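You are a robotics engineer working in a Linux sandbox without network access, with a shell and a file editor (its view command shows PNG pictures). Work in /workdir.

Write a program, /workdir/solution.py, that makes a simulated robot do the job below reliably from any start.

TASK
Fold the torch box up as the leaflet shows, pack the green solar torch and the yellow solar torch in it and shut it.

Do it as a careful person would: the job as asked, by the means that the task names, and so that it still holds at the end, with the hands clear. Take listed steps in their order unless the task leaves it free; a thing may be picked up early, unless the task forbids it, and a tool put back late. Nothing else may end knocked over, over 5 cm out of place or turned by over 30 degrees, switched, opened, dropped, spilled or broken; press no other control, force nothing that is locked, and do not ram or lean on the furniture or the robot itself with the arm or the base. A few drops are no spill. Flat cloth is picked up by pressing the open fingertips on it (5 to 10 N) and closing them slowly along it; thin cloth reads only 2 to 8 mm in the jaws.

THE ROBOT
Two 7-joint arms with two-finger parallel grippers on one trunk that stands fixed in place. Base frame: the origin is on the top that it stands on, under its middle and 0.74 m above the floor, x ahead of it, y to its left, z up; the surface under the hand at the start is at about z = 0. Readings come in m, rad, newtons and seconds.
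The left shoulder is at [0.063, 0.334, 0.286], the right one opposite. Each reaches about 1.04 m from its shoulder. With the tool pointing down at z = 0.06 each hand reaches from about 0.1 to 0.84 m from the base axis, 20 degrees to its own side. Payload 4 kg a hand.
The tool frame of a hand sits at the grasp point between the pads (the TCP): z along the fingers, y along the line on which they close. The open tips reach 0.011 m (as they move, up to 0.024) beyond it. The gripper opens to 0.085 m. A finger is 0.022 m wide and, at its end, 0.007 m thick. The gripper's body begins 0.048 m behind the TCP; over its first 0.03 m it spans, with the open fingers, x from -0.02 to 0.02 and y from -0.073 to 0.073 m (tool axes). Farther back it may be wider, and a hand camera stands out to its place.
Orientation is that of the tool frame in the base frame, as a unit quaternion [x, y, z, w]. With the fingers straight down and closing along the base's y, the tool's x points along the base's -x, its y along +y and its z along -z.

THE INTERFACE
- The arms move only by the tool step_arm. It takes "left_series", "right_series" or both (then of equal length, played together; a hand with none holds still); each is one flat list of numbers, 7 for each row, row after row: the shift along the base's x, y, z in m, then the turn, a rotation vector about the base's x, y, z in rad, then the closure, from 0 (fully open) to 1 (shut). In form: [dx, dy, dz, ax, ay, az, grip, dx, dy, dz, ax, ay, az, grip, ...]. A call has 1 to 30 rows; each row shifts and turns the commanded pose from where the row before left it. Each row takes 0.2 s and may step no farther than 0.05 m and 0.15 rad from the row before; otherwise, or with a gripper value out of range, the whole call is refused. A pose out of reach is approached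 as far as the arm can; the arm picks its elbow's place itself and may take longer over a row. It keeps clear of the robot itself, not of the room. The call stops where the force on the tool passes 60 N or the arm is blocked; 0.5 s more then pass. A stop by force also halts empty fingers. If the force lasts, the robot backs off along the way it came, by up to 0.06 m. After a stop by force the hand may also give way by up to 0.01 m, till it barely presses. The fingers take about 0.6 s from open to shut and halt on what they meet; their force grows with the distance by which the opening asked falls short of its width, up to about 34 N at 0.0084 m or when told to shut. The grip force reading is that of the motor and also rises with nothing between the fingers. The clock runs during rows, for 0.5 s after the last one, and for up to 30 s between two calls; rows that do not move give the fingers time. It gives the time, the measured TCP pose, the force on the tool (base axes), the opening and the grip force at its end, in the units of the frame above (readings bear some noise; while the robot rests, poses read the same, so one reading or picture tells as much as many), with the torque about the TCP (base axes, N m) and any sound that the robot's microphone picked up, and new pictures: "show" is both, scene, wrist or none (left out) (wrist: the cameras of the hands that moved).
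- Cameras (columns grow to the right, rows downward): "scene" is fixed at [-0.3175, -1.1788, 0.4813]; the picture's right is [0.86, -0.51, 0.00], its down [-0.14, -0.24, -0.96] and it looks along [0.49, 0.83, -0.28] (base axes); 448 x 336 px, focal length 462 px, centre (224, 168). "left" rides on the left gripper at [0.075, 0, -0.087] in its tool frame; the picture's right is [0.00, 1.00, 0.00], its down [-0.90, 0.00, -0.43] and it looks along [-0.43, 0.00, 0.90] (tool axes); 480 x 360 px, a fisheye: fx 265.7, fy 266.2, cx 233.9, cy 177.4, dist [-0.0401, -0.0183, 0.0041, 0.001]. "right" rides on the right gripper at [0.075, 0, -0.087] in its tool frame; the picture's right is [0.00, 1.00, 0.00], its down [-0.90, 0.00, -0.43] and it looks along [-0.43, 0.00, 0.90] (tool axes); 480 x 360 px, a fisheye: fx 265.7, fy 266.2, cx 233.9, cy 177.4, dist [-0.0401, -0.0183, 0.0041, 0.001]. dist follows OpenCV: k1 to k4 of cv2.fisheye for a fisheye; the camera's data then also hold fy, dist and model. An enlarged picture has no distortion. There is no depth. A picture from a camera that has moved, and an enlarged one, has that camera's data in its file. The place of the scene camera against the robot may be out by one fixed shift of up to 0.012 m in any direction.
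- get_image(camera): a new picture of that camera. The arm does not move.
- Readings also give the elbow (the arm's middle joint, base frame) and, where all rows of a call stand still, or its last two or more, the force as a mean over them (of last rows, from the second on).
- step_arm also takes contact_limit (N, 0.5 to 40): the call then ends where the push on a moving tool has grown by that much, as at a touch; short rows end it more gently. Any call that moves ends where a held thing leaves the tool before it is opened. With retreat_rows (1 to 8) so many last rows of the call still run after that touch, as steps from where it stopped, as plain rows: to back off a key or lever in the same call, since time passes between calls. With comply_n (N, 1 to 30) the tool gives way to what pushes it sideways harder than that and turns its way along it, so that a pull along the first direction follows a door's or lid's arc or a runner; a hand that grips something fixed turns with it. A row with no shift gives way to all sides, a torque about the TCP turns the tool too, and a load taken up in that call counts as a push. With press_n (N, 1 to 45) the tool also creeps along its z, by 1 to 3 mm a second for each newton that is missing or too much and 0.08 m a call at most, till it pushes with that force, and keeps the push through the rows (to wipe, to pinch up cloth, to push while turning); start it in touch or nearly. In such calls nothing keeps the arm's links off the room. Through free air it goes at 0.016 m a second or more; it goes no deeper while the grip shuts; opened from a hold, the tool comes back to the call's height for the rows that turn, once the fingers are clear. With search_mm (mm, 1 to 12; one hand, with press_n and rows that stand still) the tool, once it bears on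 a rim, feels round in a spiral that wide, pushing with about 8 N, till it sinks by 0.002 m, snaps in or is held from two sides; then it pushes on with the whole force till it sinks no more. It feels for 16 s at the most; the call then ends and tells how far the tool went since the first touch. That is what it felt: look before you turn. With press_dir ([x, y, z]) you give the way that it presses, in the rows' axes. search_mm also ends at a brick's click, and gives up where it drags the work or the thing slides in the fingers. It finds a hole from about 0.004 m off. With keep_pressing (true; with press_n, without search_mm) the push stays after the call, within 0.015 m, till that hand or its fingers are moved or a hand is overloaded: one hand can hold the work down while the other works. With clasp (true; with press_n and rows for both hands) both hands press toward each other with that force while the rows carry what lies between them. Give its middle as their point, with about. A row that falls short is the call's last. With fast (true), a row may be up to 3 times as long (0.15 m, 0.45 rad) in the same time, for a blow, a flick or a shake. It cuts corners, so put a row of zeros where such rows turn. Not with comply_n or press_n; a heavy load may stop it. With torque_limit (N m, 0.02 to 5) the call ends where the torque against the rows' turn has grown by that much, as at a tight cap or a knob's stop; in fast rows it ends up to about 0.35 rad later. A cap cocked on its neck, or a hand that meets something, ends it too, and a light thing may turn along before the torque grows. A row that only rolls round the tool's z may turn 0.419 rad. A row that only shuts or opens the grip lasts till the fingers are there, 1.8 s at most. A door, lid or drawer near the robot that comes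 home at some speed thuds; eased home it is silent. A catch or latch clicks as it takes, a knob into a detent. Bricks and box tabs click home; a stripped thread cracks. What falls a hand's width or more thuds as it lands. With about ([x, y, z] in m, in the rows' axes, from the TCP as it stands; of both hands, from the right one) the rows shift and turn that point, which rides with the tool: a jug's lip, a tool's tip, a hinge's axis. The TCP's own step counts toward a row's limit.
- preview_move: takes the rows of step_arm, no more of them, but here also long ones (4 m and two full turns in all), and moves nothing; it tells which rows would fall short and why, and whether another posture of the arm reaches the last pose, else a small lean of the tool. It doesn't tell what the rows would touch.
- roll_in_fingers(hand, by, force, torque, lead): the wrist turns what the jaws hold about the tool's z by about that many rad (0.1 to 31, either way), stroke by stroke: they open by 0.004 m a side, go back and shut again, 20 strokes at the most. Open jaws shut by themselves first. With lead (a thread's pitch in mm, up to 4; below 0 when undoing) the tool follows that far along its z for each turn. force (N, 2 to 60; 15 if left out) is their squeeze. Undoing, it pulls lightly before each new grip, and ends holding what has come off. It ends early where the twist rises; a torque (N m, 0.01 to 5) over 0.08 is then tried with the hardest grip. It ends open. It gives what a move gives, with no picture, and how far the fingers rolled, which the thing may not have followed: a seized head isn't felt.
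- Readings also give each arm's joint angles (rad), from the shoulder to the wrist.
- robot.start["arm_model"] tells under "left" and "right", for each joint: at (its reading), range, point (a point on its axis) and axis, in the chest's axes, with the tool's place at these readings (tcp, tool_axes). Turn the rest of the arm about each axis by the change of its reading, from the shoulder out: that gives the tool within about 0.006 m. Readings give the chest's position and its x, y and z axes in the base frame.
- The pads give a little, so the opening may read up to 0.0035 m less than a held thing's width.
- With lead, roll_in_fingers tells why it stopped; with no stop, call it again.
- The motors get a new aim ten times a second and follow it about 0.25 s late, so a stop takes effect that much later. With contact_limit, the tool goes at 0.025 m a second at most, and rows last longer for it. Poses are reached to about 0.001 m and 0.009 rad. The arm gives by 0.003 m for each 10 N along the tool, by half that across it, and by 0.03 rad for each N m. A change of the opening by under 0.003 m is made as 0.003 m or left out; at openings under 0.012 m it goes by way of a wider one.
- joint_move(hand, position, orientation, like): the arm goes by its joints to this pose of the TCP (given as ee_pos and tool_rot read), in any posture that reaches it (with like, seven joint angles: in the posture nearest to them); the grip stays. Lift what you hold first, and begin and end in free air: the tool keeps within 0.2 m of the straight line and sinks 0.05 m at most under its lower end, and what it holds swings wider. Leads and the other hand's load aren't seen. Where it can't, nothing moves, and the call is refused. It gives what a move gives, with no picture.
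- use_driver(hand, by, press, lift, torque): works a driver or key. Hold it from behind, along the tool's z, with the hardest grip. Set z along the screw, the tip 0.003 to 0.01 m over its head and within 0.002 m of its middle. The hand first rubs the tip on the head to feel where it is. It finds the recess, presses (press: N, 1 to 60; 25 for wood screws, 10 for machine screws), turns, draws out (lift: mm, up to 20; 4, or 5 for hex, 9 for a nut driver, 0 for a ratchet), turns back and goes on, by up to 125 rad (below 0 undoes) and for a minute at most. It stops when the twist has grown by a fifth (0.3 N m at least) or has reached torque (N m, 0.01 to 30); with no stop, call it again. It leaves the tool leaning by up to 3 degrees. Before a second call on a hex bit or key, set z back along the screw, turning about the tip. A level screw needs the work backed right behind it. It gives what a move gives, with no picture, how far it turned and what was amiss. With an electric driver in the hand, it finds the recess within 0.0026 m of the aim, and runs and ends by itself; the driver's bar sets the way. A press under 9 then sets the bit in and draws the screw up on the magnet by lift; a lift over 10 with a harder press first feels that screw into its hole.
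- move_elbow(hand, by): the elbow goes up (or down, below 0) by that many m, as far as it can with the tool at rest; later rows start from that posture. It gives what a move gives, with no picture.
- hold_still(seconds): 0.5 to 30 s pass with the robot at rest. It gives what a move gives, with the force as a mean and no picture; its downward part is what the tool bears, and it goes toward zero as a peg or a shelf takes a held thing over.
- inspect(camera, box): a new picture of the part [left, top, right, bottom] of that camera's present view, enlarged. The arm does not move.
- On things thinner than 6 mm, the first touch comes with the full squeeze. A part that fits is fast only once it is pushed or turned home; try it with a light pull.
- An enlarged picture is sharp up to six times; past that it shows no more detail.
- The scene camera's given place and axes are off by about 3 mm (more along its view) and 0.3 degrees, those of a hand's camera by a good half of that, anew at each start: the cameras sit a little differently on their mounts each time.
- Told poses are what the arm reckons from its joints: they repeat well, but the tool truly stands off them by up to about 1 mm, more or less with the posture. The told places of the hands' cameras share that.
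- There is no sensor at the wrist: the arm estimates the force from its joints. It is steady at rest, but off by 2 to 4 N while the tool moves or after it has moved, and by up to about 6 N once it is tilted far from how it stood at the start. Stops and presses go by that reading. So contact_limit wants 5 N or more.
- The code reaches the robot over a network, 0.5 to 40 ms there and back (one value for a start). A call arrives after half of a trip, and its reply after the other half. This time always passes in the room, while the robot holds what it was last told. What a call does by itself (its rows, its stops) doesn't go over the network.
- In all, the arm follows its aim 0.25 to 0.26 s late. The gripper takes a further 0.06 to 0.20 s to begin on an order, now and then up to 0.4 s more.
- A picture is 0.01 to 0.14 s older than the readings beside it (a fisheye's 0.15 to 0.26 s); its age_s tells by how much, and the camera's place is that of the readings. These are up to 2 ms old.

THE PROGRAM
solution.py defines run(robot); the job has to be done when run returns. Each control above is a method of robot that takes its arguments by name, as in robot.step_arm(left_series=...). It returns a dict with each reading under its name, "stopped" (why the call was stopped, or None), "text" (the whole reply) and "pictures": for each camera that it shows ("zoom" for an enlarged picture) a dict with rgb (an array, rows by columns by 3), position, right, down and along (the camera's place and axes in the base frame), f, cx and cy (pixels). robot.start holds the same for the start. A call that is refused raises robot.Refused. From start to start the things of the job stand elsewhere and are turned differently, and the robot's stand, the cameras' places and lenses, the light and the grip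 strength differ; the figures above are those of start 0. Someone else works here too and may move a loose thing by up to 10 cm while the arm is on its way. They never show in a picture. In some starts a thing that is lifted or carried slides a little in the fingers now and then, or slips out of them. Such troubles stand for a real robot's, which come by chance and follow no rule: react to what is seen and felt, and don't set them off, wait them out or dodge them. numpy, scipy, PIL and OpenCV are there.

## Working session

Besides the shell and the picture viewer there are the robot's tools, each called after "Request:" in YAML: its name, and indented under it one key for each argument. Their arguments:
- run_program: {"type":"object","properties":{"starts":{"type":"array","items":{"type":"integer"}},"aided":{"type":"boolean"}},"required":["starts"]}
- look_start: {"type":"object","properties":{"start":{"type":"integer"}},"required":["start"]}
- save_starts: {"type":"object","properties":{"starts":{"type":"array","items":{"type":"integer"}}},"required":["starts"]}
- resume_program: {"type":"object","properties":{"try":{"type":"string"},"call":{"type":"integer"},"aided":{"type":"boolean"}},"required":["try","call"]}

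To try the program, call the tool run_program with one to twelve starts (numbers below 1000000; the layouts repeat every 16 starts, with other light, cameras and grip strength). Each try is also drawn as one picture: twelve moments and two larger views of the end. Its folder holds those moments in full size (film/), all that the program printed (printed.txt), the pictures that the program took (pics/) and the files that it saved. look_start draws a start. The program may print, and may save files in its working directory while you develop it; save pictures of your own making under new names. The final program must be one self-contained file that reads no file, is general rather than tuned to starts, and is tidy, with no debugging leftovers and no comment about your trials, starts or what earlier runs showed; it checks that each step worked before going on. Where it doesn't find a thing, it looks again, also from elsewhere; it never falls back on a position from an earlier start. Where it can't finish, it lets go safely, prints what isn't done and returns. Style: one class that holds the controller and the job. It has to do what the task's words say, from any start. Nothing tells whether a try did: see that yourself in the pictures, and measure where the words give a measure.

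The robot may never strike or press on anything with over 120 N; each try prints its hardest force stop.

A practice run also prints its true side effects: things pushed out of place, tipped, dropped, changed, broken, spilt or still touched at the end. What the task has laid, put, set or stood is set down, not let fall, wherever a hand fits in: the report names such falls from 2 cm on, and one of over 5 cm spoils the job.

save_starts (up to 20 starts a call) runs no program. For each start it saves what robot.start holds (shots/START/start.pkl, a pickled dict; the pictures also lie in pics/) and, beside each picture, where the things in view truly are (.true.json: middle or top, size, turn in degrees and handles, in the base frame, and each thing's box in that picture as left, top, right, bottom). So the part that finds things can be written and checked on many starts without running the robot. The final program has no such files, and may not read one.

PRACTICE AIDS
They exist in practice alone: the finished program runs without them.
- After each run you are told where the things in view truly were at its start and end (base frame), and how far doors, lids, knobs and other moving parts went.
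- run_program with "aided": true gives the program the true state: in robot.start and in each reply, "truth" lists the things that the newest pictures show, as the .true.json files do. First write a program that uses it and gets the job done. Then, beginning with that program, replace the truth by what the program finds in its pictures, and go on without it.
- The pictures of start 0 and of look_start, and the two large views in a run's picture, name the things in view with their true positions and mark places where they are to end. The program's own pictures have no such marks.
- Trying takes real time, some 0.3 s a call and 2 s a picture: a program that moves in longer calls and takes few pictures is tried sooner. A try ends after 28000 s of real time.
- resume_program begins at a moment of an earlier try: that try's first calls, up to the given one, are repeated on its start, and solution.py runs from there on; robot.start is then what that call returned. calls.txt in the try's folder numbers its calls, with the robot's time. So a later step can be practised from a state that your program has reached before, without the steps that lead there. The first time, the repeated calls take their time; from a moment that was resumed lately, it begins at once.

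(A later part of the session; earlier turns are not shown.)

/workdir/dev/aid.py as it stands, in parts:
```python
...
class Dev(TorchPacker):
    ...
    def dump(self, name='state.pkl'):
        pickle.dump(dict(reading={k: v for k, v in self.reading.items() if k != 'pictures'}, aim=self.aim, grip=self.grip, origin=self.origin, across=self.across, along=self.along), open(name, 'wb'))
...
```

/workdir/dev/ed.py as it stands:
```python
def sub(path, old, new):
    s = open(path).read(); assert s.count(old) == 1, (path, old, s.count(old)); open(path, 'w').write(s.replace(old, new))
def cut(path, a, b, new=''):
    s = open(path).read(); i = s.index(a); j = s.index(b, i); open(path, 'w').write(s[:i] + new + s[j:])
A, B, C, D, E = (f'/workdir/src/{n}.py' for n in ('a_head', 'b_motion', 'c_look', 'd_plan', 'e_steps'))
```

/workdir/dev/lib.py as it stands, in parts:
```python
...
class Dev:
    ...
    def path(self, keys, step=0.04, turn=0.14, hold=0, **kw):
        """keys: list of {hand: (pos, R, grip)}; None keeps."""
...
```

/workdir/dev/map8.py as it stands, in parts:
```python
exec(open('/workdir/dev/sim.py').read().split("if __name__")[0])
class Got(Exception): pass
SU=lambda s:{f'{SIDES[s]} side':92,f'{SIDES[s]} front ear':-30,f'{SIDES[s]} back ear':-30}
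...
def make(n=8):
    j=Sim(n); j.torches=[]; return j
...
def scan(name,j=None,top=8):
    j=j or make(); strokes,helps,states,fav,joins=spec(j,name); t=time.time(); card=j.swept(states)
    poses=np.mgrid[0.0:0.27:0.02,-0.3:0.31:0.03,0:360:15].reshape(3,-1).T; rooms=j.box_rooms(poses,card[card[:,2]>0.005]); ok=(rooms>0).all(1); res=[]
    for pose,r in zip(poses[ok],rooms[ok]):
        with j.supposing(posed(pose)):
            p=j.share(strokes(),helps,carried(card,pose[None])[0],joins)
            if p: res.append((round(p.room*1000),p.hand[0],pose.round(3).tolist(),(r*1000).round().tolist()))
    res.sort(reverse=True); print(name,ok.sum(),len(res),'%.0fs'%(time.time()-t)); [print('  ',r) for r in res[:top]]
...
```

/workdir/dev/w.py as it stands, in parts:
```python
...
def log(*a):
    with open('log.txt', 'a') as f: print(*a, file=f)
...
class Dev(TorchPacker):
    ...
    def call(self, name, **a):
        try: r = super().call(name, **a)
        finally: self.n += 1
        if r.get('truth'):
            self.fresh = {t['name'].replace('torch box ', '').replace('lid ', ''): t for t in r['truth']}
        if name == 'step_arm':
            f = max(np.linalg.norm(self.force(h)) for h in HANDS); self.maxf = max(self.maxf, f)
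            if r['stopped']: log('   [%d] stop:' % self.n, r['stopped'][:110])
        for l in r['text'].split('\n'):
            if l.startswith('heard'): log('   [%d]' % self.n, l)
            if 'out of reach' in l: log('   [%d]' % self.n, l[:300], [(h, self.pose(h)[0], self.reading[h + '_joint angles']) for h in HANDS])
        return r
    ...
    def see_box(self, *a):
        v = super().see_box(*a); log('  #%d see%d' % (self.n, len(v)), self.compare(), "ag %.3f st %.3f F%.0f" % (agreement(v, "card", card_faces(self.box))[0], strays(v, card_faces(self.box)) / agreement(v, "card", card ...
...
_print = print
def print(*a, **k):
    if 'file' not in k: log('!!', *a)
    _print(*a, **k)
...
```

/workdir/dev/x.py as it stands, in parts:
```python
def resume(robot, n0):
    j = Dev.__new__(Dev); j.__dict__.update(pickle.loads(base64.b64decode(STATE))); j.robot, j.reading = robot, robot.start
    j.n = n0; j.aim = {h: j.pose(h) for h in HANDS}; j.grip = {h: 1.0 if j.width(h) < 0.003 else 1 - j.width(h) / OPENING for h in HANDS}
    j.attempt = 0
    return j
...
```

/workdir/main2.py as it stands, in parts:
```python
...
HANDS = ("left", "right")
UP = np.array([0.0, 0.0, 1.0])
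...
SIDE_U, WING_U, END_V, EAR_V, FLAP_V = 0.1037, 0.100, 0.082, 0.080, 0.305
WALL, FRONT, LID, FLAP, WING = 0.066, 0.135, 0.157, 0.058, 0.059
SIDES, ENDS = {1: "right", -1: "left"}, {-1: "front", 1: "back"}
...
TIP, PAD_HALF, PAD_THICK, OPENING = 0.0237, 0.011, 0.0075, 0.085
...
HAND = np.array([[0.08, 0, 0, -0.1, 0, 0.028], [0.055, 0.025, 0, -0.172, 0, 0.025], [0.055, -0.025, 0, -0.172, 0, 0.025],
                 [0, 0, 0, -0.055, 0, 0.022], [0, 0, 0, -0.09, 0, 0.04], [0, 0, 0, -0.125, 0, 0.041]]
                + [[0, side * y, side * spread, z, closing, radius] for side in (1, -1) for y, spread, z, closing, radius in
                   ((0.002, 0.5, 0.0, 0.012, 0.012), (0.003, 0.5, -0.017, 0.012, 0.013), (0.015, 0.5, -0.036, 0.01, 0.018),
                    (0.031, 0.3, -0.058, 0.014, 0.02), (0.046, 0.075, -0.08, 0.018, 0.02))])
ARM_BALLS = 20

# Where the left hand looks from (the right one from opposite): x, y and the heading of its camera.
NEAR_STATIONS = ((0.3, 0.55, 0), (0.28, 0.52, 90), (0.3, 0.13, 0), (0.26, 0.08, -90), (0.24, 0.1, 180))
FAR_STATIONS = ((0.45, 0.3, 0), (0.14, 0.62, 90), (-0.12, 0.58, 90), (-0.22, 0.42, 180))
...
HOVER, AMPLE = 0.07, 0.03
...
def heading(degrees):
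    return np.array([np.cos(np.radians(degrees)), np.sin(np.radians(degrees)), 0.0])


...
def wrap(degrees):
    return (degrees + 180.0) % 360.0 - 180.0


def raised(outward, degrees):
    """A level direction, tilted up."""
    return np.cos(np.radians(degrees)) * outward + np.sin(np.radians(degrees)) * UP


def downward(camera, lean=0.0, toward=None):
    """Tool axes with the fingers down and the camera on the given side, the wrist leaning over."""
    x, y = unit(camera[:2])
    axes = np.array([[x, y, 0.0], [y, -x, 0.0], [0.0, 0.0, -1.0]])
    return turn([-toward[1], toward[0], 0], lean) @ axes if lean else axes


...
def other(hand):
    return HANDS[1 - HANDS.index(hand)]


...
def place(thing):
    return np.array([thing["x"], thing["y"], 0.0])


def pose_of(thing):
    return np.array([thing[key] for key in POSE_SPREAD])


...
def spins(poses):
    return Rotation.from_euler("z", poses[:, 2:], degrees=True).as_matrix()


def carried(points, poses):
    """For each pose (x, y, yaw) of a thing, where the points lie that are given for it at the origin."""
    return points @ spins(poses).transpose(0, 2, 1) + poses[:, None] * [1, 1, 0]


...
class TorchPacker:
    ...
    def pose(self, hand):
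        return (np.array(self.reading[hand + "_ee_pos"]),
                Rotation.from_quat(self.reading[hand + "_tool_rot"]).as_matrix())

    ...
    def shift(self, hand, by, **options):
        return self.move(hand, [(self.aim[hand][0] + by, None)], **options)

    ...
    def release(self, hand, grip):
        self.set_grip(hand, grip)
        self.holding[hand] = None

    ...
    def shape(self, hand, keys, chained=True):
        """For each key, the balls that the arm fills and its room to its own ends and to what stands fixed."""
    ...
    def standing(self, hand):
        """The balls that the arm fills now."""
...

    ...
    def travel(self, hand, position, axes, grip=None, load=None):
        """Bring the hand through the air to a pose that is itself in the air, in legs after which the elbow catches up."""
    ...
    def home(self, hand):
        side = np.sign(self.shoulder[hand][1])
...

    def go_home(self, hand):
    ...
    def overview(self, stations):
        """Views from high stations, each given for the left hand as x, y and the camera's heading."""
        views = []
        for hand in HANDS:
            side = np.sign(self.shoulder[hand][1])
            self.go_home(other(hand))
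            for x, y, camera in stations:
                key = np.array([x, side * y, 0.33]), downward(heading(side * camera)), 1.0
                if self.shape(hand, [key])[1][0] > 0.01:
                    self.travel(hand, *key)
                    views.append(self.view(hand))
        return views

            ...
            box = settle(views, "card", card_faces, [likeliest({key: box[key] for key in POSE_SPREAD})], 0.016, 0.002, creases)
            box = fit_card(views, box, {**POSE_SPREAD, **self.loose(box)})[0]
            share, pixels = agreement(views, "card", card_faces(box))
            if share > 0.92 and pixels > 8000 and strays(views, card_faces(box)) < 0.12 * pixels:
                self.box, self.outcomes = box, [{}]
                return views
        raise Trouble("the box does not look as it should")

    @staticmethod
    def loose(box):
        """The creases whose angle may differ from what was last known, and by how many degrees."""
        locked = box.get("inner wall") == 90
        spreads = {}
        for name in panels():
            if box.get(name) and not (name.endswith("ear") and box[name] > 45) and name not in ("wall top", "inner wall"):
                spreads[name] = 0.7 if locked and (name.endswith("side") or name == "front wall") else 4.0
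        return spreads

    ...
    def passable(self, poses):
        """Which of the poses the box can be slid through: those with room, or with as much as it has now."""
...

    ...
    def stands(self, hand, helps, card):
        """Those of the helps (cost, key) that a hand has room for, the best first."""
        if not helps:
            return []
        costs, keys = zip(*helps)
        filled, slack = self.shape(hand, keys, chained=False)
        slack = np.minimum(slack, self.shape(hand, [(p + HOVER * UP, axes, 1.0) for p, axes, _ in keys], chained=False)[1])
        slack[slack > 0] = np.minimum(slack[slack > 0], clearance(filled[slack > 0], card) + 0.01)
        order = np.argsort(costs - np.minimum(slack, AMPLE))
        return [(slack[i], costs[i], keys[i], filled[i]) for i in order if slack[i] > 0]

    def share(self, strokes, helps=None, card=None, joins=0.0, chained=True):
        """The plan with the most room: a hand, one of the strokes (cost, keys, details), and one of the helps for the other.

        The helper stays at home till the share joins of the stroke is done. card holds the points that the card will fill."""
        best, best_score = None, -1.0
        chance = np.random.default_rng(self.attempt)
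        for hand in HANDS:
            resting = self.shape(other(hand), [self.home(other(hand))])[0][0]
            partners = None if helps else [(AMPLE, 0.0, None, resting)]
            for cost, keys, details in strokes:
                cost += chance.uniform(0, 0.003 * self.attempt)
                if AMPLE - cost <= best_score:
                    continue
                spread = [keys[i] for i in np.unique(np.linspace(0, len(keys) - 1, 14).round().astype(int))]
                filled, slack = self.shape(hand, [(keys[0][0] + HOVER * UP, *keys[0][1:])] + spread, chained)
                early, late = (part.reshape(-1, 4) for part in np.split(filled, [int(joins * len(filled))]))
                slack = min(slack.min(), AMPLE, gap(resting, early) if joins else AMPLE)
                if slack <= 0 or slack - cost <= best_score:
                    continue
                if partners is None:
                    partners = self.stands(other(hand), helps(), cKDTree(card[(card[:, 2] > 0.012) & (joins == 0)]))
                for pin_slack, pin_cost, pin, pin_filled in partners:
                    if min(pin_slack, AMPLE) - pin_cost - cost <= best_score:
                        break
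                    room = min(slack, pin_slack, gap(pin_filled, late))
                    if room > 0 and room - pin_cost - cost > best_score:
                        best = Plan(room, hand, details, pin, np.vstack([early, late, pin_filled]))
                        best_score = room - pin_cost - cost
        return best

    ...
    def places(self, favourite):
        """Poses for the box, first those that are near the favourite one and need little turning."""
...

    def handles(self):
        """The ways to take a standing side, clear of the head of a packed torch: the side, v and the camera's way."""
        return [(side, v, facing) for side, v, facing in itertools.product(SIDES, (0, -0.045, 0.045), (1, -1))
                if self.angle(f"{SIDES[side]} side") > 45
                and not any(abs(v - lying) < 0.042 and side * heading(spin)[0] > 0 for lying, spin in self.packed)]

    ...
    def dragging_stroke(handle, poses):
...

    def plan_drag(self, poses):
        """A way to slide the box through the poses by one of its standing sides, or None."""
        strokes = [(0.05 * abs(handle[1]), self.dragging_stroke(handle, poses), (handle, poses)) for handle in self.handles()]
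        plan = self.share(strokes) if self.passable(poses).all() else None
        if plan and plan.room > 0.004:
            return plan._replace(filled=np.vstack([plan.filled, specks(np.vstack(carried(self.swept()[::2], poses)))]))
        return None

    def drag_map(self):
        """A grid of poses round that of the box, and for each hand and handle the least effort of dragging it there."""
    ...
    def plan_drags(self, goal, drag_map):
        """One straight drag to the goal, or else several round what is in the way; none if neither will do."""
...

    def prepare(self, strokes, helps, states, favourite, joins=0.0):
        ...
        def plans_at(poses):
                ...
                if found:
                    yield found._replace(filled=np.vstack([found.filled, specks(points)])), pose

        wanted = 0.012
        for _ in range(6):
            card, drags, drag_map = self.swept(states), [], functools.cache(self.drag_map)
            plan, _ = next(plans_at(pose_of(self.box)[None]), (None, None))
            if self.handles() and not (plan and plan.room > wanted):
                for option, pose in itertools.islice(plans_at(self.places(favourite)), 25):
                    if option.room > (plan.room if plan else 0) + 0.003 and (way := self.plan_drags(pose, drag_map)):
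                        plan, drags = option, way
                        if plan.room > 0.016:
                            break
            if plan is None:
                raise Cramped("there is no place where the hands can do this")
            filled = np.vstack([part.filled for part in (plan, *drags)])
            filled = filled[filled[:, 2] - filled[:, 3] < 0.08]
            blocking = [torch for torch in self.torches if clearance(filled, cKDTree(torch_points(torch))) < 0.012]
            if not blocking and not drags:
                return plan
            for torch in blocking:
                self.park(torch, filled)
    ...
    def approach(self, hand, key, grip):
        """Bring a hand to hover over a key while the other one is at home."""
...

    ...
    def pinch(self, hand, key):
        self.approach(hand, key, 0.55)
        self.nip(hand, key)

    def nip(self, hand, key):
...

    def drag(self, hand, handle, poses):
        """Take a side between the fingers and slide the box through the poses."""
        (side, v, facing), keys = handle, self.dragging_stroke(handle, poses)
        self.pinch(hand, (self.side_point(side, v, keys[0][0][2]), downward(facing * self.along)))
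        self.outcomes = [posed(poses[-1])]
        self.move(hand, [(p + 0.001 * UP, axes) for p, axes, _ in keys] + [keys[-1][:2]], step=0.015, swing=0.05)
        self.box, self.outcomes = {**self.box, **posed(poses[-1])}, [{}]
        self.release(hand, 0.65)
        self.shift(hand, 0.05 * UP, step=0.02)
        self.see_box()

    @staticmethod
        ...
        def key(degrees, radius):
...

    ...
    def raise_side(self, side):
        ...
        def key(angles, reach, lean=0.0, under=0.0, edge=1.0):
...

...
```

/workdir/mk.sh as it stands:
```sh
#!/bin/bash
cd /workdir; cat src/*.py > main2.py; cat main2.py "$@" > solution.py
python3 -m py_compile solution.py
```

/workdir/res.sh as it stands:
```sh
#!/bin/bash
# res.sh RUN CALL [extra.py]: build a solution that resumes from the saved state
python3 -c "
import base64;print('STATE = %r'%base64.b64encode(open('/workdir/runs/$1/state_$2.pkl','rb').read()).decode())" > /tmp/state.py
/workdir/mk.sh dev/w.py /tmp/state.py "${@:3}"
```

View /workdir/runs/067_start24/film.png

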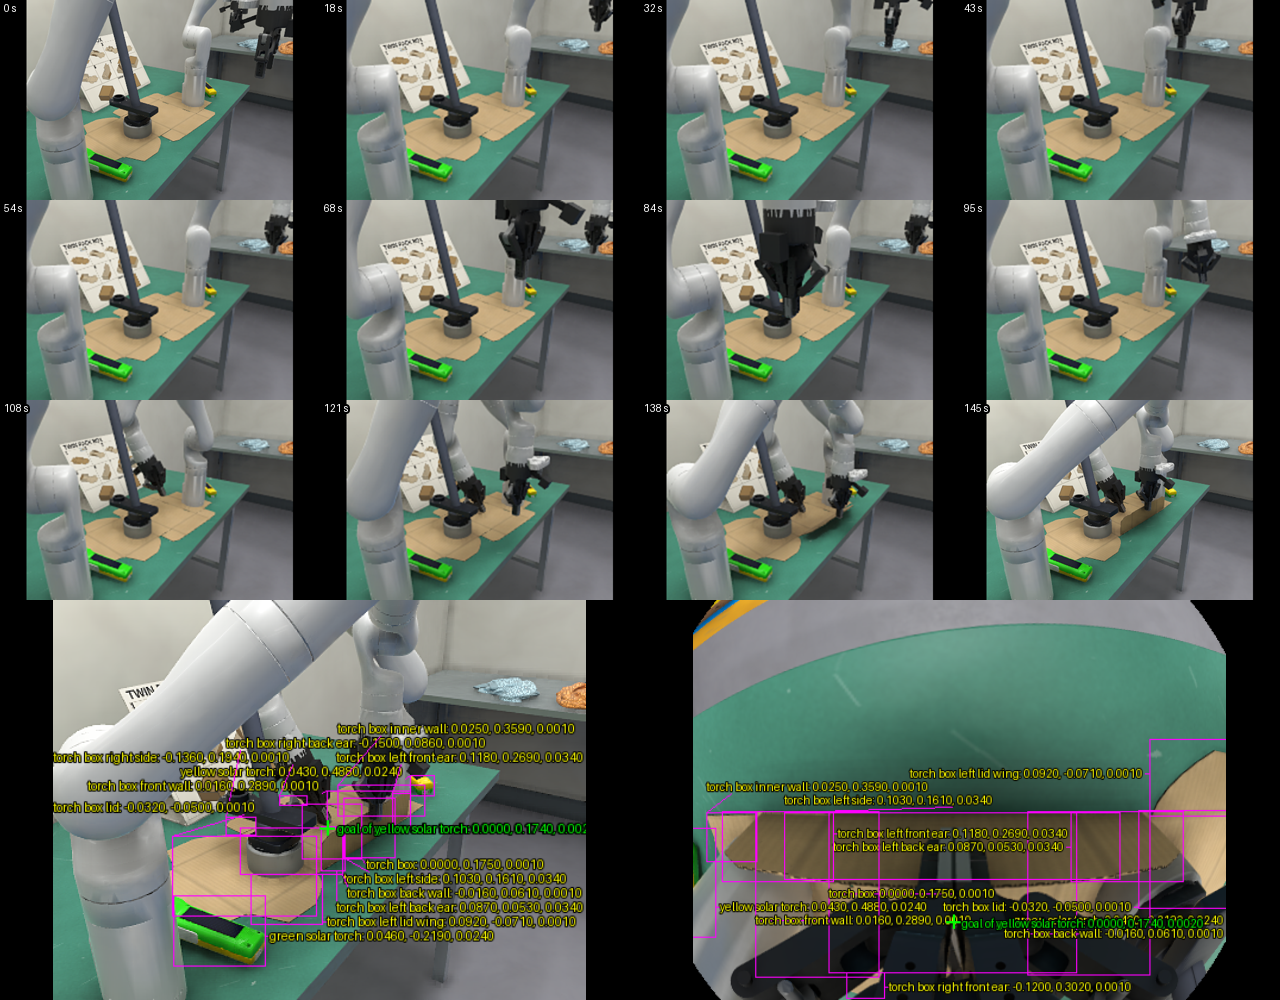

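```bash
cd /workdir && cat > /tmp/p3.py <<'EOF'
from ed import *
sub(A, '''ARM_BALLS = 20
''', '''ARM_BALLS = 20
# What the balls of upper arm and forearm grow by toward the other arm, since the elbow picks its own place.
BERTH = np.outer([0.03] * 9 + [0.01] * 7 + [0.0] * (4 + len(HAND)), [0, 0, 0, 1])
''')
sub(D, '''            resting = self.shape(other(hand), [self.home(other(hand))])[0][0]
''', '''            resting = self.shape(other(hand), [self.home(other(hand))])[0][0] + BERTH
''')
sub(D, "np.split(filled, [int(joins * len(filled))]))", "np.split(filled + BERTH, [int(joins * len(filled))]))")
sub(D, "keys[i], filled[i]) for i in order", "keys[i], filled[i] + BERTH) for i in order")
sub(D, '''                if self.angle(f"{SIDES[side]} side") > 45
''', '''                if self.angle(f"{SIDES[side]} side") > 42
''')
cut(D, "    @staticmethod\n    def dragging_stroke", "    def plan_drag(", '''    def dragging_stroke(self, handle, poses):
        side, v, facing = handle
        outward, angle = np.array([side, 0, 0]), self.angle(f"{SIDES[side]} side")
        point = [side * SIDE_U, v, 0] + (WALL - 0.024 + TIP) * raised(outward, angle)
        tool = downward(np.array([0, facing, 0]), 90 - angle, outward)
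        return [(position, axes, 0.55) for position, axes in zip(carried(point[None], poses)[:, 0], spins(poses) @ tool)]

''')
cut(E, "        (side, v, facing), keys = handle", "        self.outcomes = [posed", '''        first, *keys = self.dragging_stroke(handle, np.vstack([pose_of(self.box), poses]))
        self.pinch(hand, first)
''')
sub(E, '''        self.release(hand, 0.65)
        self.shift(hand, 0.05 * UP, step=0.02)
        self.see_box()
''', '''        self.release(hand, 0.65)
        self.shift(hand, -0.05 * keys[-1][1][:, 2], step=0.02)
        self.see_box()
''')
sub(E, '''        self.approach(hand, key, 0.55)
        self.nip(hand, key)
''', '''        self.approach(hand, (key[0] - HOVER * (key[1][:, 2] + UP), key[1]), 0.55)
        self.nip(hand, key)
''')
sub(E, '''        for hand in HANDS:
            self.aim[hand] = self.pose(hand)
            with contextlib''', '''        for hand in sorted(HANDS, key=lambda h: -self.pose(h)[0][2]):
            self.aim[hand] = self.pose(hand)
            with contextlib''')
EOF
PYTHONPATH=dev python3 /tmp/p3.py
./mk.sh dev/w.py; export OMP_NUM_THREADS=1 OPENBLAS_NUM_THREADS=1; (timeout 550 python3 dev/sim.py 0 3 4 9 14 > /tmp/s1.txt 2>&1 &) ; timeout 550 python3 dev/sim.py 8 v 2>&1 | tail -15; sleep 40; cat /tmp/s1.txt
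```

```text
raise the left side ['R30', 'PARKl(0.16,0.58)l-30', 'DRAGl(0.165,-0.060,-180)', 'R30'] 20s
8 [20s] TROUBLE raise the right side: there is no place where the hands can do this | sim 161 s cpu 33 s
0 R26 PARKl(0.54,0.26)l15 DRAGl(0.240,0.060,0) R21 L30 DRAGr(0.255,0.030,0) R17 R19 L30 DRAGr(0.255,0.060,0) R20 L30 L30 DRAGl(0.245,-0.145,0) R25 L16 R21 PACKl(0.24,-0.16)l0 PACKr(0.24,-0.10)l15 R21 | sim 688 s cpu 34 s
3 PARKr(0.32,-0.46)l30 R30 PARKl(0.50,0.42)l30 DRAGl(0.255,0.060,0) R21 L30 DRAGl(0.255,0.030,0) R17 R29 L30 DRAGl(0.270,0.060,0) R23 L30 L30 DRAGl(0.245,-0.145,0) R28 L19 R21 PACKl(0.24,-0.16)l0 PACKr(0.24,-0.10)l0 R21 | sim 729 s cpu 34 s
```

```bash
cd /workdir && cat /tmp/s1.txt | tail -3; python3 - <<'EOF'
import sys; sys.path.insert(0,'/workdir/dev')
from ed import *
sub(A, "BERTH = np.outer([0.03] * 9 + [0.01] * 7 + [0.0] * (4 + len(HAND)), [0, 0, 0, 1])", "BERTH = np.outer(np.interp(range(ARM_BALLS + len(HAND)), (0, 4, 9, 16), (0.005, 0.03, 0.03, 0)), [0, 0, 0, 1])")
EOF
./mk.sh dev/w.py; cat > /tmp/t1.py <<'EOF'
exec(open('/workdir/dev/map8.py').read().rsplit("if __name__",1)[0])
j=make(); scan('R2',j,14); j.box.update(x=0.165,y=-0.06,yaw=180)
t=time.time(); poses,eff=j.drag_map(); e=eff.min(0); print(time.time()-t,np.isfinite(e).sum())
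for yaw in sorted(set(wrap(poses[:,2]).round())):
    m=(wrap(poses[:,2]).round()==yaw)&np.isfinite(e)
    if m.any(): print(yaw,m.sum(),e[m].min(),poses[m][:,:2].min(0),poses[m][:,:2].max(0))
EOF
export OMP_NUM_THREADS=1 OPENBLAS_NUM_THREADS=1; python3 /tmp/t1.py
```

```text
0 R26 PARKl(0.54,0.26)l15 DRAGl(0.240,0.060,0) R21 L30 DRAGr(0.255,0.030,0) R17 R19 L30 DRAGr(0.255,0.060,0) R20 L30 L30 DRAGl(0.245,-0.145,0) R25 L16 R21 PACKl(0.24,-0.16)l0 PACKr(0.24,-0.10)l15 R21 | sim 688 s cpu 34 s
3 PARKr(0.32,-0.46)l30 R30 PARKl(0.50,0.42)l30 DRAGl(0.255,0.060,0) R21 L30 DRAGl(0.255,0.030,0) R17 R29 L30 DRAGl(0.270,0.060,0) R23 L30 L30 DRAGl(0.245,-0.145,0) R28 L19 R21 PACKl(0.24,-0.16)l0 PACKr(0.24,-0.10)l0 R21 | sim 729 s cpu 34 s
R2 632 339 71s
   (30, 'r', [0.16, -0.03, 0.0], [3.0, 110.0, 10.0])
   (30, 'r', [0.16, -0.09, 60.0], [19.0, 110.0, 14.0])
   (30, 'r', [0.16, -0.12, 60.0], [14.0, 110.0, 14.0])
   (30, 'r', [0.16, -0.12, 45.0], [47.0, 110.0, 14.0])
   (30, 'r', [0.16, -0.12, 30.0], [8.0, 110.0, 14.0])
   (30, 'r', [0.16, -0.15, 60.0], [23.0, 110.0, 14.0])
   (30, 'r', [0.16, -0.15, 45.0], [42.0, 110.0, 14.0])
   (30, 'r', [0.16, -0.18, 75.0], [8.0, 110.0, 14.0])
   (30, 'r', [0.14, -0.09, 30.0], [4.0, 110.0, 34.0])
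   (30, 'r', [0.14, -0.12, 45.0], [28.0, 110.0, 34.0])
   (30, 'r', [0.14, -0.15, 60.0], [5.0, 110.0, 34.0])
   (30, 'r', [0.12, 0.06, 315.0], [23.0, 99.0, 16.0])
   (30, 'l', [0.16, 0.18, 15.0], [15.0, 110.0, 14.0])
   (30, 'l', [0.16, 0.15, 45.0], [8.0, 110.0, 14.0])
4.380183219909668 2557
-180.0 239 0.0 [ 0.005 -0.385] [0.165 0.39 ]
-168.0 221 1.0 [-0.015 -0.385] [0.165 0.39 ]
-156.0 174 2.0 [ 0.005 -0.385] [0.145 0.365]
-144.0 164 3.0 [-0.015 -0.385] [0.145 0.34 ]
-132.0 110 4.0 [-0.035 -0.385] [0.125 0.315]
-120.0 85 5.0 [-0.015 -0.385] [0.125 0.29 ]
-108.0 85 6.0 [-0.095 -0.385] [0.125 0.29 ]
-96.0 94 7.0 [-0.115 -0.385] [0.125 0.165]
-84.0 96 8.0 [-0.115 -0.36 ] [0.125 0.165]
-72.0 87 9.0 [-0.115 -0.36 ] [0.125 0.14 ]
-60.0 82 10.0 [-0.115 -0.335] [0.125 0.165]
-48.0 76 11.0 [-0.115 -0.335] [0.125 0.165]
-36.0 71 12.0 [-0.115 -0.335] [0.125 0.115]
-24.0 77 13.0 [-0.095 -0.31 ] [0.145 0.215]
-12.0 69 14.0 [-0.055 -0.26 ] [0.145 0.215]
0.0 64 15.0 [-0.035 -0.235] [0.165 0.24 ]
12.0 38 17.0 [-0.015 -0.21 ] [0.165 0.265]
24.0 38 18.0 [ 0.045 -0.11 ] [0.165 0.315]
36.0 55 19.0 [ 0.045 -0.185] [0.165 0.315]
48.0 33 20.0 [ 0.005 -0.16 ] [0.165 0.34 ]
60.0 8 21.0 [0.125 0.215] [0.165 0.34 ]
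72.0 2 34.0 [0.165 0.315] [0.165 0.34 ]
96.0 1 8.0 [ 0.165 -0.26 ] [ 0.165 -0.26 ]
108.0 8 6.0 [ 0.105 -0.285] [ 0.165 -0.11 ]
120.0 23 5.0 [ 0.085 -0.31 ] [ 0.165 -0.035]
132.0 63 4.0 [ 0.065 -0.31 ] [0.165 0.39 ]
144.0 120 3.0 [ 0.045 -0.335] [0.165 0.39 ]
156.0 161 2.0 [ 0.025 -0.36 ] [0.165 0.39 ]
168.0 213 1.0 [ 0.005 -0.385] [0.165 0.39 ]
```

```bash
cd /workdir && cat > /tmp/t1.py <<'EOF'
exec(open('/workdir/dev/map8.py').read().rsplit("if __name__",1)[0])
j=make(); j.box.update(SU(-1),x=0.165,y=-0.06,yaw=180)
det=j.detour; pd=j.plan_drag
def d(goal,*a):
    legs=det(goal,*a); print('goal',goal,[(l[0],len(l),bool(j.passable(l).all()),bool(pd(l))) for l in legs]); return legs
j.detour=d
try: j.raise_side(1)
except Trouble as e: print(e)
print(j.log)
EOF
export OMP_NUM_THREADS=1 OPENBLAS_NUM_THREADS=1; python3 /tmp/t1.py | cut -c1-200 | tail -28; cat /tmp/s1.txt | tail -3
```

```text
goal [ 0.165 -0.06  72.   ] []
goal [ 0.165  0.    84.   ] []
goal [ 0.165 -0.03  72.   ] []
goal [ 0.165  0.    72.   ] []
goal [ 0.165 -0.12  72.   ] []
goal [ 0.165 -0.06  60.   ] [(array([  0.165,  -0.06 , 180.   ]), 14, True, True), (array([  0.125,  -0.185, 336.   ]), 10, False, False)]
goal [ 0.165  0.03  84.   ] []
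goal [ 0.165 -0.09  60.   ] [(array([  0.165,  -0.06 , 180.   ]), 14, True, True), (array([  0.125,  -0.185, 336.   ]), 10, False, False)]
goal [ 0.165 -0.03  60.   ] []
goal [ 0.165 -0.12  60.   ] [(array([  0.165,  -0.06 , 180.   ]), 14, True, True), (array([  0.125,  -0.185, 336.   ]), 10, False, False)]
goal [ 0.165 -0.06  48.   ] [(array([  0.165,  -0.06 , 180.   ]), 14, True, True), (array([  0.125,  -0.185, 336.   ]), 10, True, True)]
['DRAGl(0.125,-0.185,-24)', 'DRAGl(0.165,-0.060,48)', 'L30']
4 L20 PARKl(0.22,0.66)l0 DRAGr(0.270,-0.060,-180) L27 R30 DRAGl(0.270,-0.030,-180) L22 L30 R30 L19 R30 R30 DRAGl(0.245,0.145,-180) L28 R16 L21 PACKl(0.24,0.16)l15 PACKl(0.24,0.10)l-15 L21 | sim 659 s cpu 24 s
9 PARKr(0.26,-0.64)l0 R30 L25 R30 DRAGl(0.270,-0.030,-180) L22 L30 R30 L18 R30 R30 DRAGl(0.245,0.145,-180) L28 R19 L21 PACKr(0.24,0.16)l0 PACKr(0.24,0.10)l0 L21 | sim 654 s cpu 23 s
14 PARKr(0.32,-0.44)l15 L28 PARKl(0.50,0.42)l30 DRAGl(0.225,0.060,0) R21 L30 DRAGl(0.210,0.030,0) R14 R30 DRAGl(0.240,0.030,0) L23 DRAGl(0.255,0.090,0) R23 L30 L30 DRAGl(0.230,-0.145,0) R27 L19 R23 PACKl(0.23,-0.16)l0 PACKr(0.23,-0.10)l0 R23 | sim 735 s cpu 51 s
```

```bash
cd /workdir && python3 - <<'EOF'
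import sys; sys.path.insert(0,'/workdir/dev')
from ed import *
cut(D, "                for option, pose in itertools.islice(", "            if plan is None:", '''                patience = 25
                for option, pose in plans_at(self.places(favourite)):
                    if option.room > (plan.room + 0.003 if plan else 0) and (way := self.plan_drags(pose, drag_map)):
                        plan, drags = option, way
                    patience -= plan is not None
                    if plan and plan.room > 0.016 or not patience:
                        break
''')
EOF
./mk.sh dev/w.py; export OMP_NUM_THREADS=1 OPENBLAS_NUM_THREADS=1; (timeout 550 python3 dev/sim.py 0 3 4 9 14 > /tmp/s1.txt 2>&1 &) ; timeout 550 python3 dev/sim.py 8 2>&1 | tail -15; sleep 40; cat /tmp/s1.txt
```

```text
8 R30 PARKl(0.16,0.58)l-30 DRAGl(0.165,-0.060,-180) R30 DRAGl(0.125,-0.185,-24) DRAGl(0.165,-0.060,48) L30 PARKl(-0.00,0.60)l30 DRAGl(0.165,0.060,12) R15 DRAGl(0.165,0.030,0) L30 DRAGr(0.165,0.150,48) R22 R30 L19 DRAGr(0.155,-0.145,-12) L30 DRAGl(0.140,-0.145,-12) R20 L28 DRAGl(0.100,-0.145,-84) DRAGl(0.125,-0.175,-132) R19 [23s] R25 PACKl(0.11,-0.16)l0 PACKl(0.16,-0.20)l0 R25 | sim 954 s cpu 89 s
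0 R29 PARKl(0.54,0.26)l15 DRAGl(0.240,0.060,0) R22 L30 DRAGr(0.255,0.030,0) R30 R19 L30 DRAGr(0.255,0.060,0) R20 L30 L30 DRAGl(0.245,-0.145,0) R25 L16 R21 PACKl(0.24,-0.16)l0 PACKr(0.24,-0.10)l15 R21 | sim 689 s cpu 28 s
3 PARKr(0.32,-0.46)l30 R30 PARKl(0.50,0.42)l30 DRAGl(0.255,0.060,0) R24 L30 R12 R30 DRAGl(0.270,0.060,0) L24 R23 L30 L30 DRAGl(0.245,-0.145,0) R28 L19 R21 PACKl(0.24,-0.16)l0 PACKr(0.24,-0.10)l0 R21 | sim 683 s cpu 27 s
4 L14 PARKl(0.22,0.66)l0 DRAGr(0.270,-0.060,-180) L27 R30 L19 L30 R24 L23 R30 R30 DRAGl(0.245,0.145,-180) L28 R16 L21 PACKl(0.24,0.16)l15 PACKl(0.24,0.10)l-15 L21 | sim 630 s cpu 17 s
9 PARKr(0.26,-0.64)l0 R30 L26 R30 DRAGl(0.270,-0.060,-180) L19 L30 R24 L23 R30 R30 DRAGl(0.245,0.145,-180) L28 R19 L21 PACKr(0.24,0.16)l0 PACKr(0.24,0.10)l0 L21 | sim 641 s cpu 19 s
```

Request:
run_program:
  starts: [24]
  aided: true

```text
start 24: the program ran to its end; ended at 1609 s after 793 calls; force stops 0; side effects: none; picture: runs/068_start24/film.png
truly, at the start (base frame, m): torch box middle [0.0, 0.175, 0.001], turned 172.0 degrees; green solar torch middle [0.046, -0.219, 0.024], turned 100.0 degrees; torch box inside top [0.0, 0.174, 0.002], turned 172.0 degrees; yellow solar torch middle [0.043, 0.488, 0.024], turned 50.0 degrees; torch box left back ear middle [0.12, 0.048, 0.001], turned to 0.0 degrees (shut 90.0, open 0.0); torch box left side middle [0.135, 0.156, 0.001], turned to 0.0 degrees (shut 90.0, open 0.0); torch box left lid wing middle [0.092, -0.071, 0.001], turned to 0.0 degrees (shut 90.0, open 0.0); torch box left front ear middle [0.15, 0.264, 0.001], turned to -0.0 degrees (shut 90.0, open 0.0)
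truly, at the end (base frame, m): torch box middle [0.165, 0.06, 0.001], turned 24.0 degrees; green solar torch middle [0.1, 0.62, 0.024], turned -90.0 degrees; torch box inside top [0.165, 0.061, 0.002], turned 24.0 degrees; torch box right lid wing middle [0.187, 0.322, 0.001], turned to 0.4 degrees (shut 90.0, open 0.0); solar lid middle [-0.033, -0.65, 0.005], turned 90.0 degrees; torch box lid flap middle [0.03, 0.365, 0.001], turned to 0.1 degrees (shut 90.0, open 0.0)
truly, parts that move: torch box left back ear turns from 90 (shut) to 0 (open) degrees: 0 at the start, -58.9 to 140.8 on the way, 76.6 at the end; torch box left side turns from 90 (shut) to 0 (open) degrees: 0 at the start, 0 to 157.9 on the way, 89.8 at the end; torch box left lid wing turns from 90 (shut) to 0 (open) degrees: 0 at the start, 0 to 0.4 on the way, 0.4 at the end; torch box left front ear turns from 90 (shut) to 0 (open) degrees: -0 at the start, -59 to 148.2 on the way, 86.2 at the end; torch box inner wall turns from 90 (shut) to 0 (open) degrees: -0 at the start, -0 to -0 on the way, -0 at the end; torch box wall top turns from 90 (shut) to 0 (open) degrees: -0 at the start, -0 to -0 on the way, 0 at the end; torch box front wall turns from 90 (shut) to 0 (open) degrees: -0 at the start, -0.1 to 0.4 on the way, 0.1 at the end; torch box back wall turns from 90 (shut) to 0 (open) degrees: -0 at the start, -0.7 to 0.2 on the way, -0 at the end
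While trying to raise the left side: the left hand was short of its aim.
While trying to raise the left side: the left hand was short of its aim.
While trying to raise the left side: the left hand was short of its aim.
While trying to roll the front wall into its slots: there is no clear way for the left hand.
While trying to roll the front wall into its slots: there is no clear way for the left hand.
While trying to roll the front wall into its slots: there is no clear way for the left hand.
While trying to roll the front wall into its slots: there is no clear way for the left hand.
While trying to roll the front wall into its slots: there is no clear way for the left hand.
While trying to roll the front wall into its slots: there is no clear way for the left hand.
Not done: the robot could not roll the front wall into its slots, and the steps after that are left.
```

```bash
cd /workdir && python3 - <<'EOF'
import sys; sys.path.insert(0,'/workdir/dev')
from ed import *
sub('/workdir/dev/w.py', "if 'out of reach' in l: log(", "if 'out of reach' in l and name == 'step_arm': log(")
EOF
grep -v "can: row 1 \[" runs/068_start24/log.txt | sed 's/out of reach, approached as far as the arm can//; s/array//g' | cut -c1-330 | head -52
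```

```text
#43 survey (-0.001,0.175,172.1) err(-1.2,-0.3,0.1) tilt 0 table [-0.136  0.098  0.   ] torches [([   0.043,   -0.222, -168.   ]), ([  0.042,   0.49 , 141.   ])] leaflet [-0.251  0.016 -0.251  0.436]
   [77] pry 2.2/-1.6 3.0 3.7 5.2 5.1
  #106 see1 (-0.001,0.176,172.1) err(-0.8,0.6,0.1) tilt 0 ls=59/56 ag 0.979 st 0.000 F27
   [119] left hand : row 9 (row 9: the arm would meet the robot's body; short by 0.005 m and 0.0 rad) [('left', ([ 0.057, -0.214,  0.121]), [1.026, 0.819, -0.464, 1.491, -0.232, 0.902, -1.41]), ('right', ([ 0.305, -0.621,  0.22 ]), [-0.757, 0.267, 0.143, 1.847, -0.04, 1.035, 0.051])]
!! While trying to raise the left side: the left hand was short of its aim.
   [121] left hand : row 1 (row 1: the arm would meet the other arm; short by 0.006 m and 0.0 rad) [('left', ([ 0.058, -0.214,  0.126]), [1.025, 0.81, -0.466, 1.487, -0.232, 0.911, -1.414]), ('right', ([ 0.305, -0.621,  0.22 ]), [-0.757, 0.269, 0.143, 1.847, -0.04, 1.035, 0.051])]
  #134 see1 (-0.001,0.174,172.0) err(-1.3,-1.0,-0.0) tilt 0 ag 0.975 st 0.000 F3
  #161 torches [([   0.047,   -0.219, -169.5  ]), ([  0.044,   0.486, 139.5  ])] []
   [163] left hand : row 5 (row 5: the arm would meet the robot's body; short by 0.007 m and 0.017 rad) [('left', ([ 0.063, -0.212,  0.124]), [1.482, 0.717, 0.11, 1.464, -0.394, 1.002, -1.367]), ('right', ([ 0.305, -0.621,  0.22 ]), [-0.757, 0.267, 0.145, 1.847, -0.04, 1.035, 0.051])]
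!! While trying to raise the left side: the left hand was short of its aim.
   [165] stop: stopped in row 1 (left hand): the arm was blocked (hand on the robot's body); the commanded pose is now the me
  #179 see1 (-0.001,0.174,172.0) err(-1.3,-0.8,-0.0) tilt 0 ag 0.975 st 0.000 F3
  #206 torches [([   0.047,   -0.22 , -169.5  ]), ([  0.044,   0.485, 141.   ])] []
   [208] left hand : row 5 (row 5: the arm would meet the robot's body; short by 0.004 m and 0.0 rad) [('left', ([ 0.061, -0.215,  0.122]), [1.237, 0.778, -0.079, 1.466, -0.55, 1.028, -1.164]), ('right', ([ 0.305, -0.621,  0.22 ]), [-0.756, 0.267, 0.145, 1.847, -0.04, 1.035, 0.051])]
!! While trying to raise the left side: the left hand was short of its aim.
   [210] left hand : row 1 (row 1: the arm would meet the other arm; short by 0.006 m and 0.0 rad) [('left', ([ 0.062, -0.215,  0.126]), [1.237, 0.768, -0.077, 1.471, -0.548, 1.026, -1.162]), ('right', ([ 0.305, -0.621,  0.22 ]), [-0.756, 0.269, 0.145, 1.847, -0.04, 1.035, 0.051])]
  #223 see1 (-0.001,0.174,172.0) err(-1.2,-0.8,0.0) tilt 0 ag 0.976 st 0.000 F3
  #249 torches [([   0.047,   -0.218, -169.5  ]), ([  0.044,   0.485, 141.   ])] []
  #258 grasp left w=42.3 [ 0.067 -0.217  0.029] local err [-7.1  1.2  0. ]
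  #282 see1 (-0.002,0.174,172.0) err(-1.6,-0.9,-0.0) tilt 0 ag 0.975 st 0.000 F3
  #303 see1 (0.167,-0.058,-180.2) err(-0.1,1.1,-0.2) tilt 0 ag 0.990 st 0.000 F3
  #344 see1 (0.167,-0.058,179.8) err(-0.0,0.7,-0.2) tilt 0 ls=93/93 lfe=-29/-31 lbe=-29/-31 ag 0.989 st 0.000 F20
43-344 raise the left side: r30 tries 5 t=647
  #366 see1 (0.162,-0.063,71.9) err(-1.5,-0.9,-0.1) tilt 0 ag 0.972 st 0.000 F3
   [392] pry 1.3/-0.7 3.0 4.0
  #404 see1 (0.162,-0.062,72.0) err(-2.2,0.1,0.0) tilt 0 rs=92/93 rfe=-30/-31 rbe=-30/-31 lbe=-31/-31 ag 0.976 st 0.000 F25
344-404 raise the right side: l29 tries 1 t=769
  #431 see1 (0.173,-0.085,60.0) err(-2.1,-1.2,-0.0) tilt 0 ls=91/89 lbe=87/77 ag 0.969 st 0.000 F3
404-431 fold the left back ear in: l18 tries 1 t=824
  #447 see1 (0.164,0.028,-0.2) err(-0.0,-1.1,-0.2) tilt 0 rs=91/91 ls=92/92 ag 0.985 st 0.000 F3
  #464 see1 (0.172,0.017,6.2) err(-0.3,-0.7,0.2) tilt 0 rbe=87/83 ag 0.985 st 0.000 F3
431-464 fold the right back ear in: l30 tries 1 t=903
  #477 grasp left w=42.0 [0.16  0.586 0.029] local err [0.  0.9 0. ]
  #490 see1 (0.172,0.017,6.2) err(-0.0,-0.7,0.2) tilt 0 rs=89/90 ag 0.985 st 0.000 F4
  #501 grasp left w=41.7 [0.061 0.476 0.029] local err [-7.  -1.2 -0. ]
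  #519 see1 (0.172,0.018,6.1) err(-0.4,-0.4,0.1) tilt 0 ag 0.984 st 0.000 F5
  #532 see1 (0.165,0.179,-11.9) err(-1.4,-0.7,0.1) tilt 0 lfe=-26/-24 ag 0.986 st 0.000 F3
  #555 see1 (0.159,0.188,-7.5) err(-0.4,0.7,0.5) tilt 0 ls=90/90 lfe=87/86 ag 0.991 st 0.000 F3
464-555 fold the left front ear in: r18 tries 1 t=1109
   [577] twisted left [-0.264, 0.672, -1.836] -> [-0.295, 0.141, -1.265] [0.204 0.099 0.291]
   [579] twisted left [-0.298, 0.145, -1.271] -> [-0.298, 0.145, -1.269] [0.204 0.099 0.291]
  #581 see1 (0.164,0.059,-0.2) err(0.1,-0.5,-0.2) tilt 0 ag 0.988 st 0.000 F4
  #606 see1 (0.173,0.066,-4.5) err(-0.7,0.9,0.5) tilt 0 rs=91/90 rfe=87/85 ag 0.992 st 0.000 F3
555-606 fold the right front ear in: r30 tries 1 t=1216
   [611] twisted right [0.834, -0.033, 1.508] -> [0.834, -0.033, 1.508] [ 0.292 -0.505  0.239]
   [613] twisted right [1.388, -0.473, 1.967] -> [1.78, -0.291, 2.597] [ 0.304 -0.621  0.22 ]
   [615] twisted right [1.78, -0.298, 2.595] -> [1.78, -0.297, 2.595] [ 0.304 -0.621  0.22 ]
   [616] untwist right [1.78, -0.297, 2.595] -> [-0.731, 0.262, 0.18] [ 0.304 -0.621  0.22 ]
  #633 see1 (0.165,0.059,23.7) err(-0.3,-1.3,-0.3) tilt 0 rs=89/91 ag 0.983 st 0.000 F3
!! While trying to roll the front wall into its slots: there is no clear way for the left hand.
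  #644 see1 (0.165,0.058,23.7) err(0.1,-1.5,-0.3) tilt 0 ag 0.983 st 0.000 F4
  #666 torches [([0.099, 0.619, 0.   ]), ([ -0.064,   0.585, 135.   ])] []
```

View /workdir/runs/068_start24/film.png

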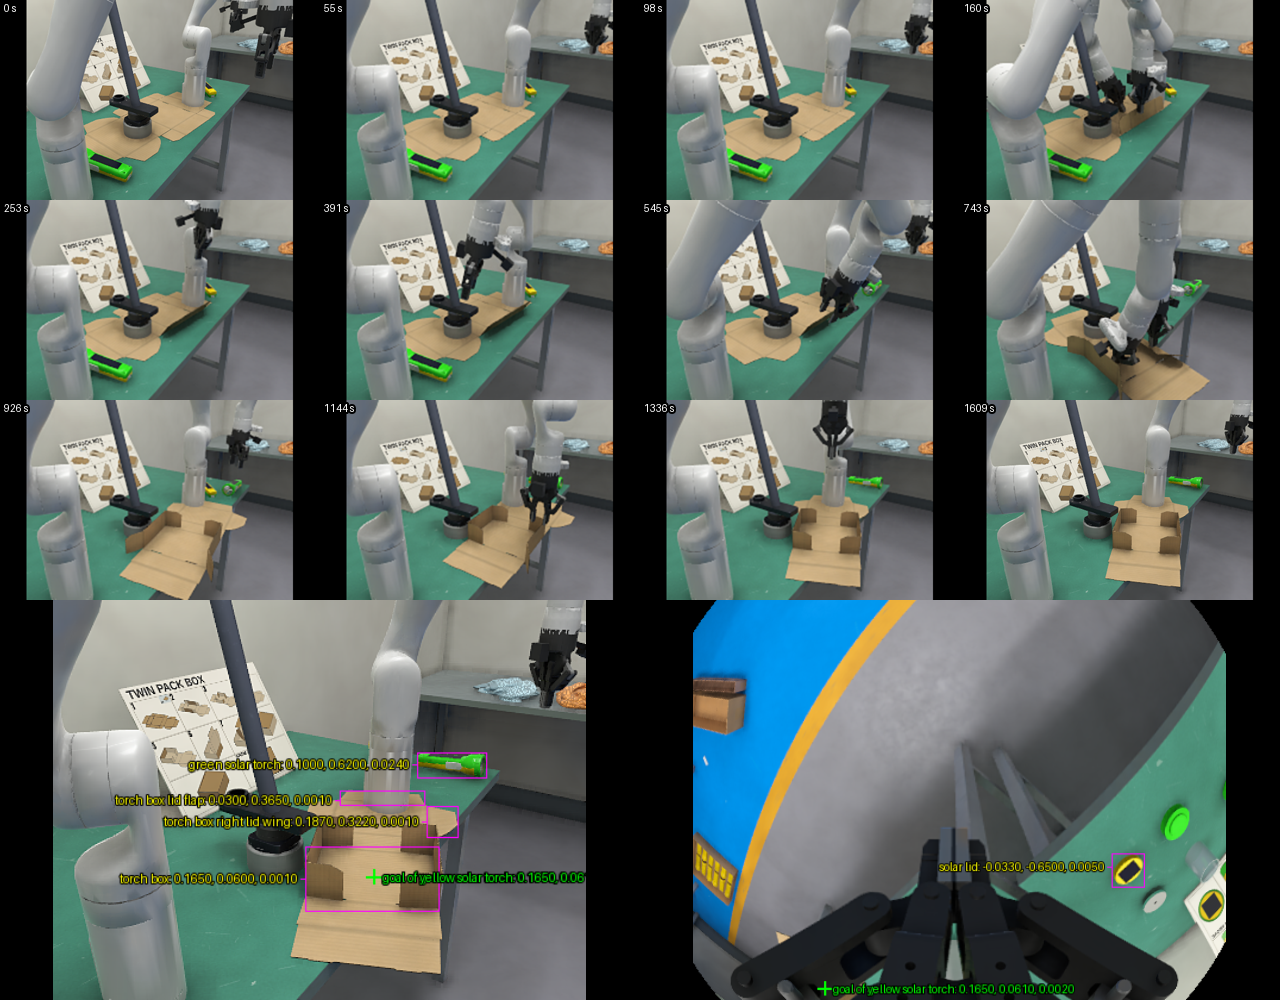

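```bash
cd /workdir && cat > /tmp/e.py <<'EOF'
def run(robot):
    j = resume(robot, 43); rng = np.random.default_rng(0); out = []
    for h in HANDS: j.go_home(h)
    def probe(tag, h, p0, ax, grip, d):
        p, a = j.pose(h)
        rows = [*(p0 - p), *Rotation.from_matrix(ax @ a.T).as_rotvec(), grip, *d, 0, 0, 0, grip]
        try: t = robot.preview_move(**{h + '_series': [float(x) for x in rows]})['text']
        except robot.Refused as e: t = str(e)
        out.append((tag, h, p0, ax, grip, d, t, j.standing(other(h))))
    j.travel('left', [0.25, 0.0, 0.2], downward(heading(-60)), 1.0)
    for i in range(40):
        a = rng.uniform(0, 100); ax = downward(heading(rng.uniform(-170, 20)), rng.choice([0, 0, 20]), heading(rng.uniform(0, 360)))
        probe('col', 'left', j.shoulder['right'] * [1, 1, 0] + 0.25 * heading(a) + rng.uniform(0.05, 0.2) * UP, ax, rng.choice([0.2, 0.55, 1.0]), -0.2 * heading(a))
    for i in range(40):
        a = rng.uniform(-40, 60); ax = downward(heading(rng.uniform(-200, 20)), rng.choice([0, 0, 20]), heading(rng.uniform(0, 360)))
        probe('post', 'left', 0.22 * heading(a) + rng.uniform(0.04, 0.12) * UP, ax, rng.choice([0.2, 0.55, 1.0]), -0.2 * heading(a))
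    j.go_home('left')
    j.travel('right', [0.2, 0.0, 0.06], downward(heading(90), 25, heading(-90)), 1.0); j.travel('left', [0.25, 0.25, 0.15], downward(heading(0)), 1.0)
    for i in range(40):
        a = rng.uniform(0, 110); ax = downward(heading(rng.uniform(-120, 60)), rng.choice([0, 20]), heading(a + rng.uniform(-90, 90)))
        probe('hand', 'left', [0.2, 0, 0] + 0.2 * heading(a) + rng.uniform(0.04, 0.12) * UP, ax, rng.choice([0.55, 1.0]), -0.2 * heading(a))
    pickle.dump(out, open('probe.pkl', 'wb')); _print(out[0][6]); _print(out[45][6])
EOF
./res.sh 068_start24 43 dev/x.py /tmp/e.py
```

```text
(no output)
```

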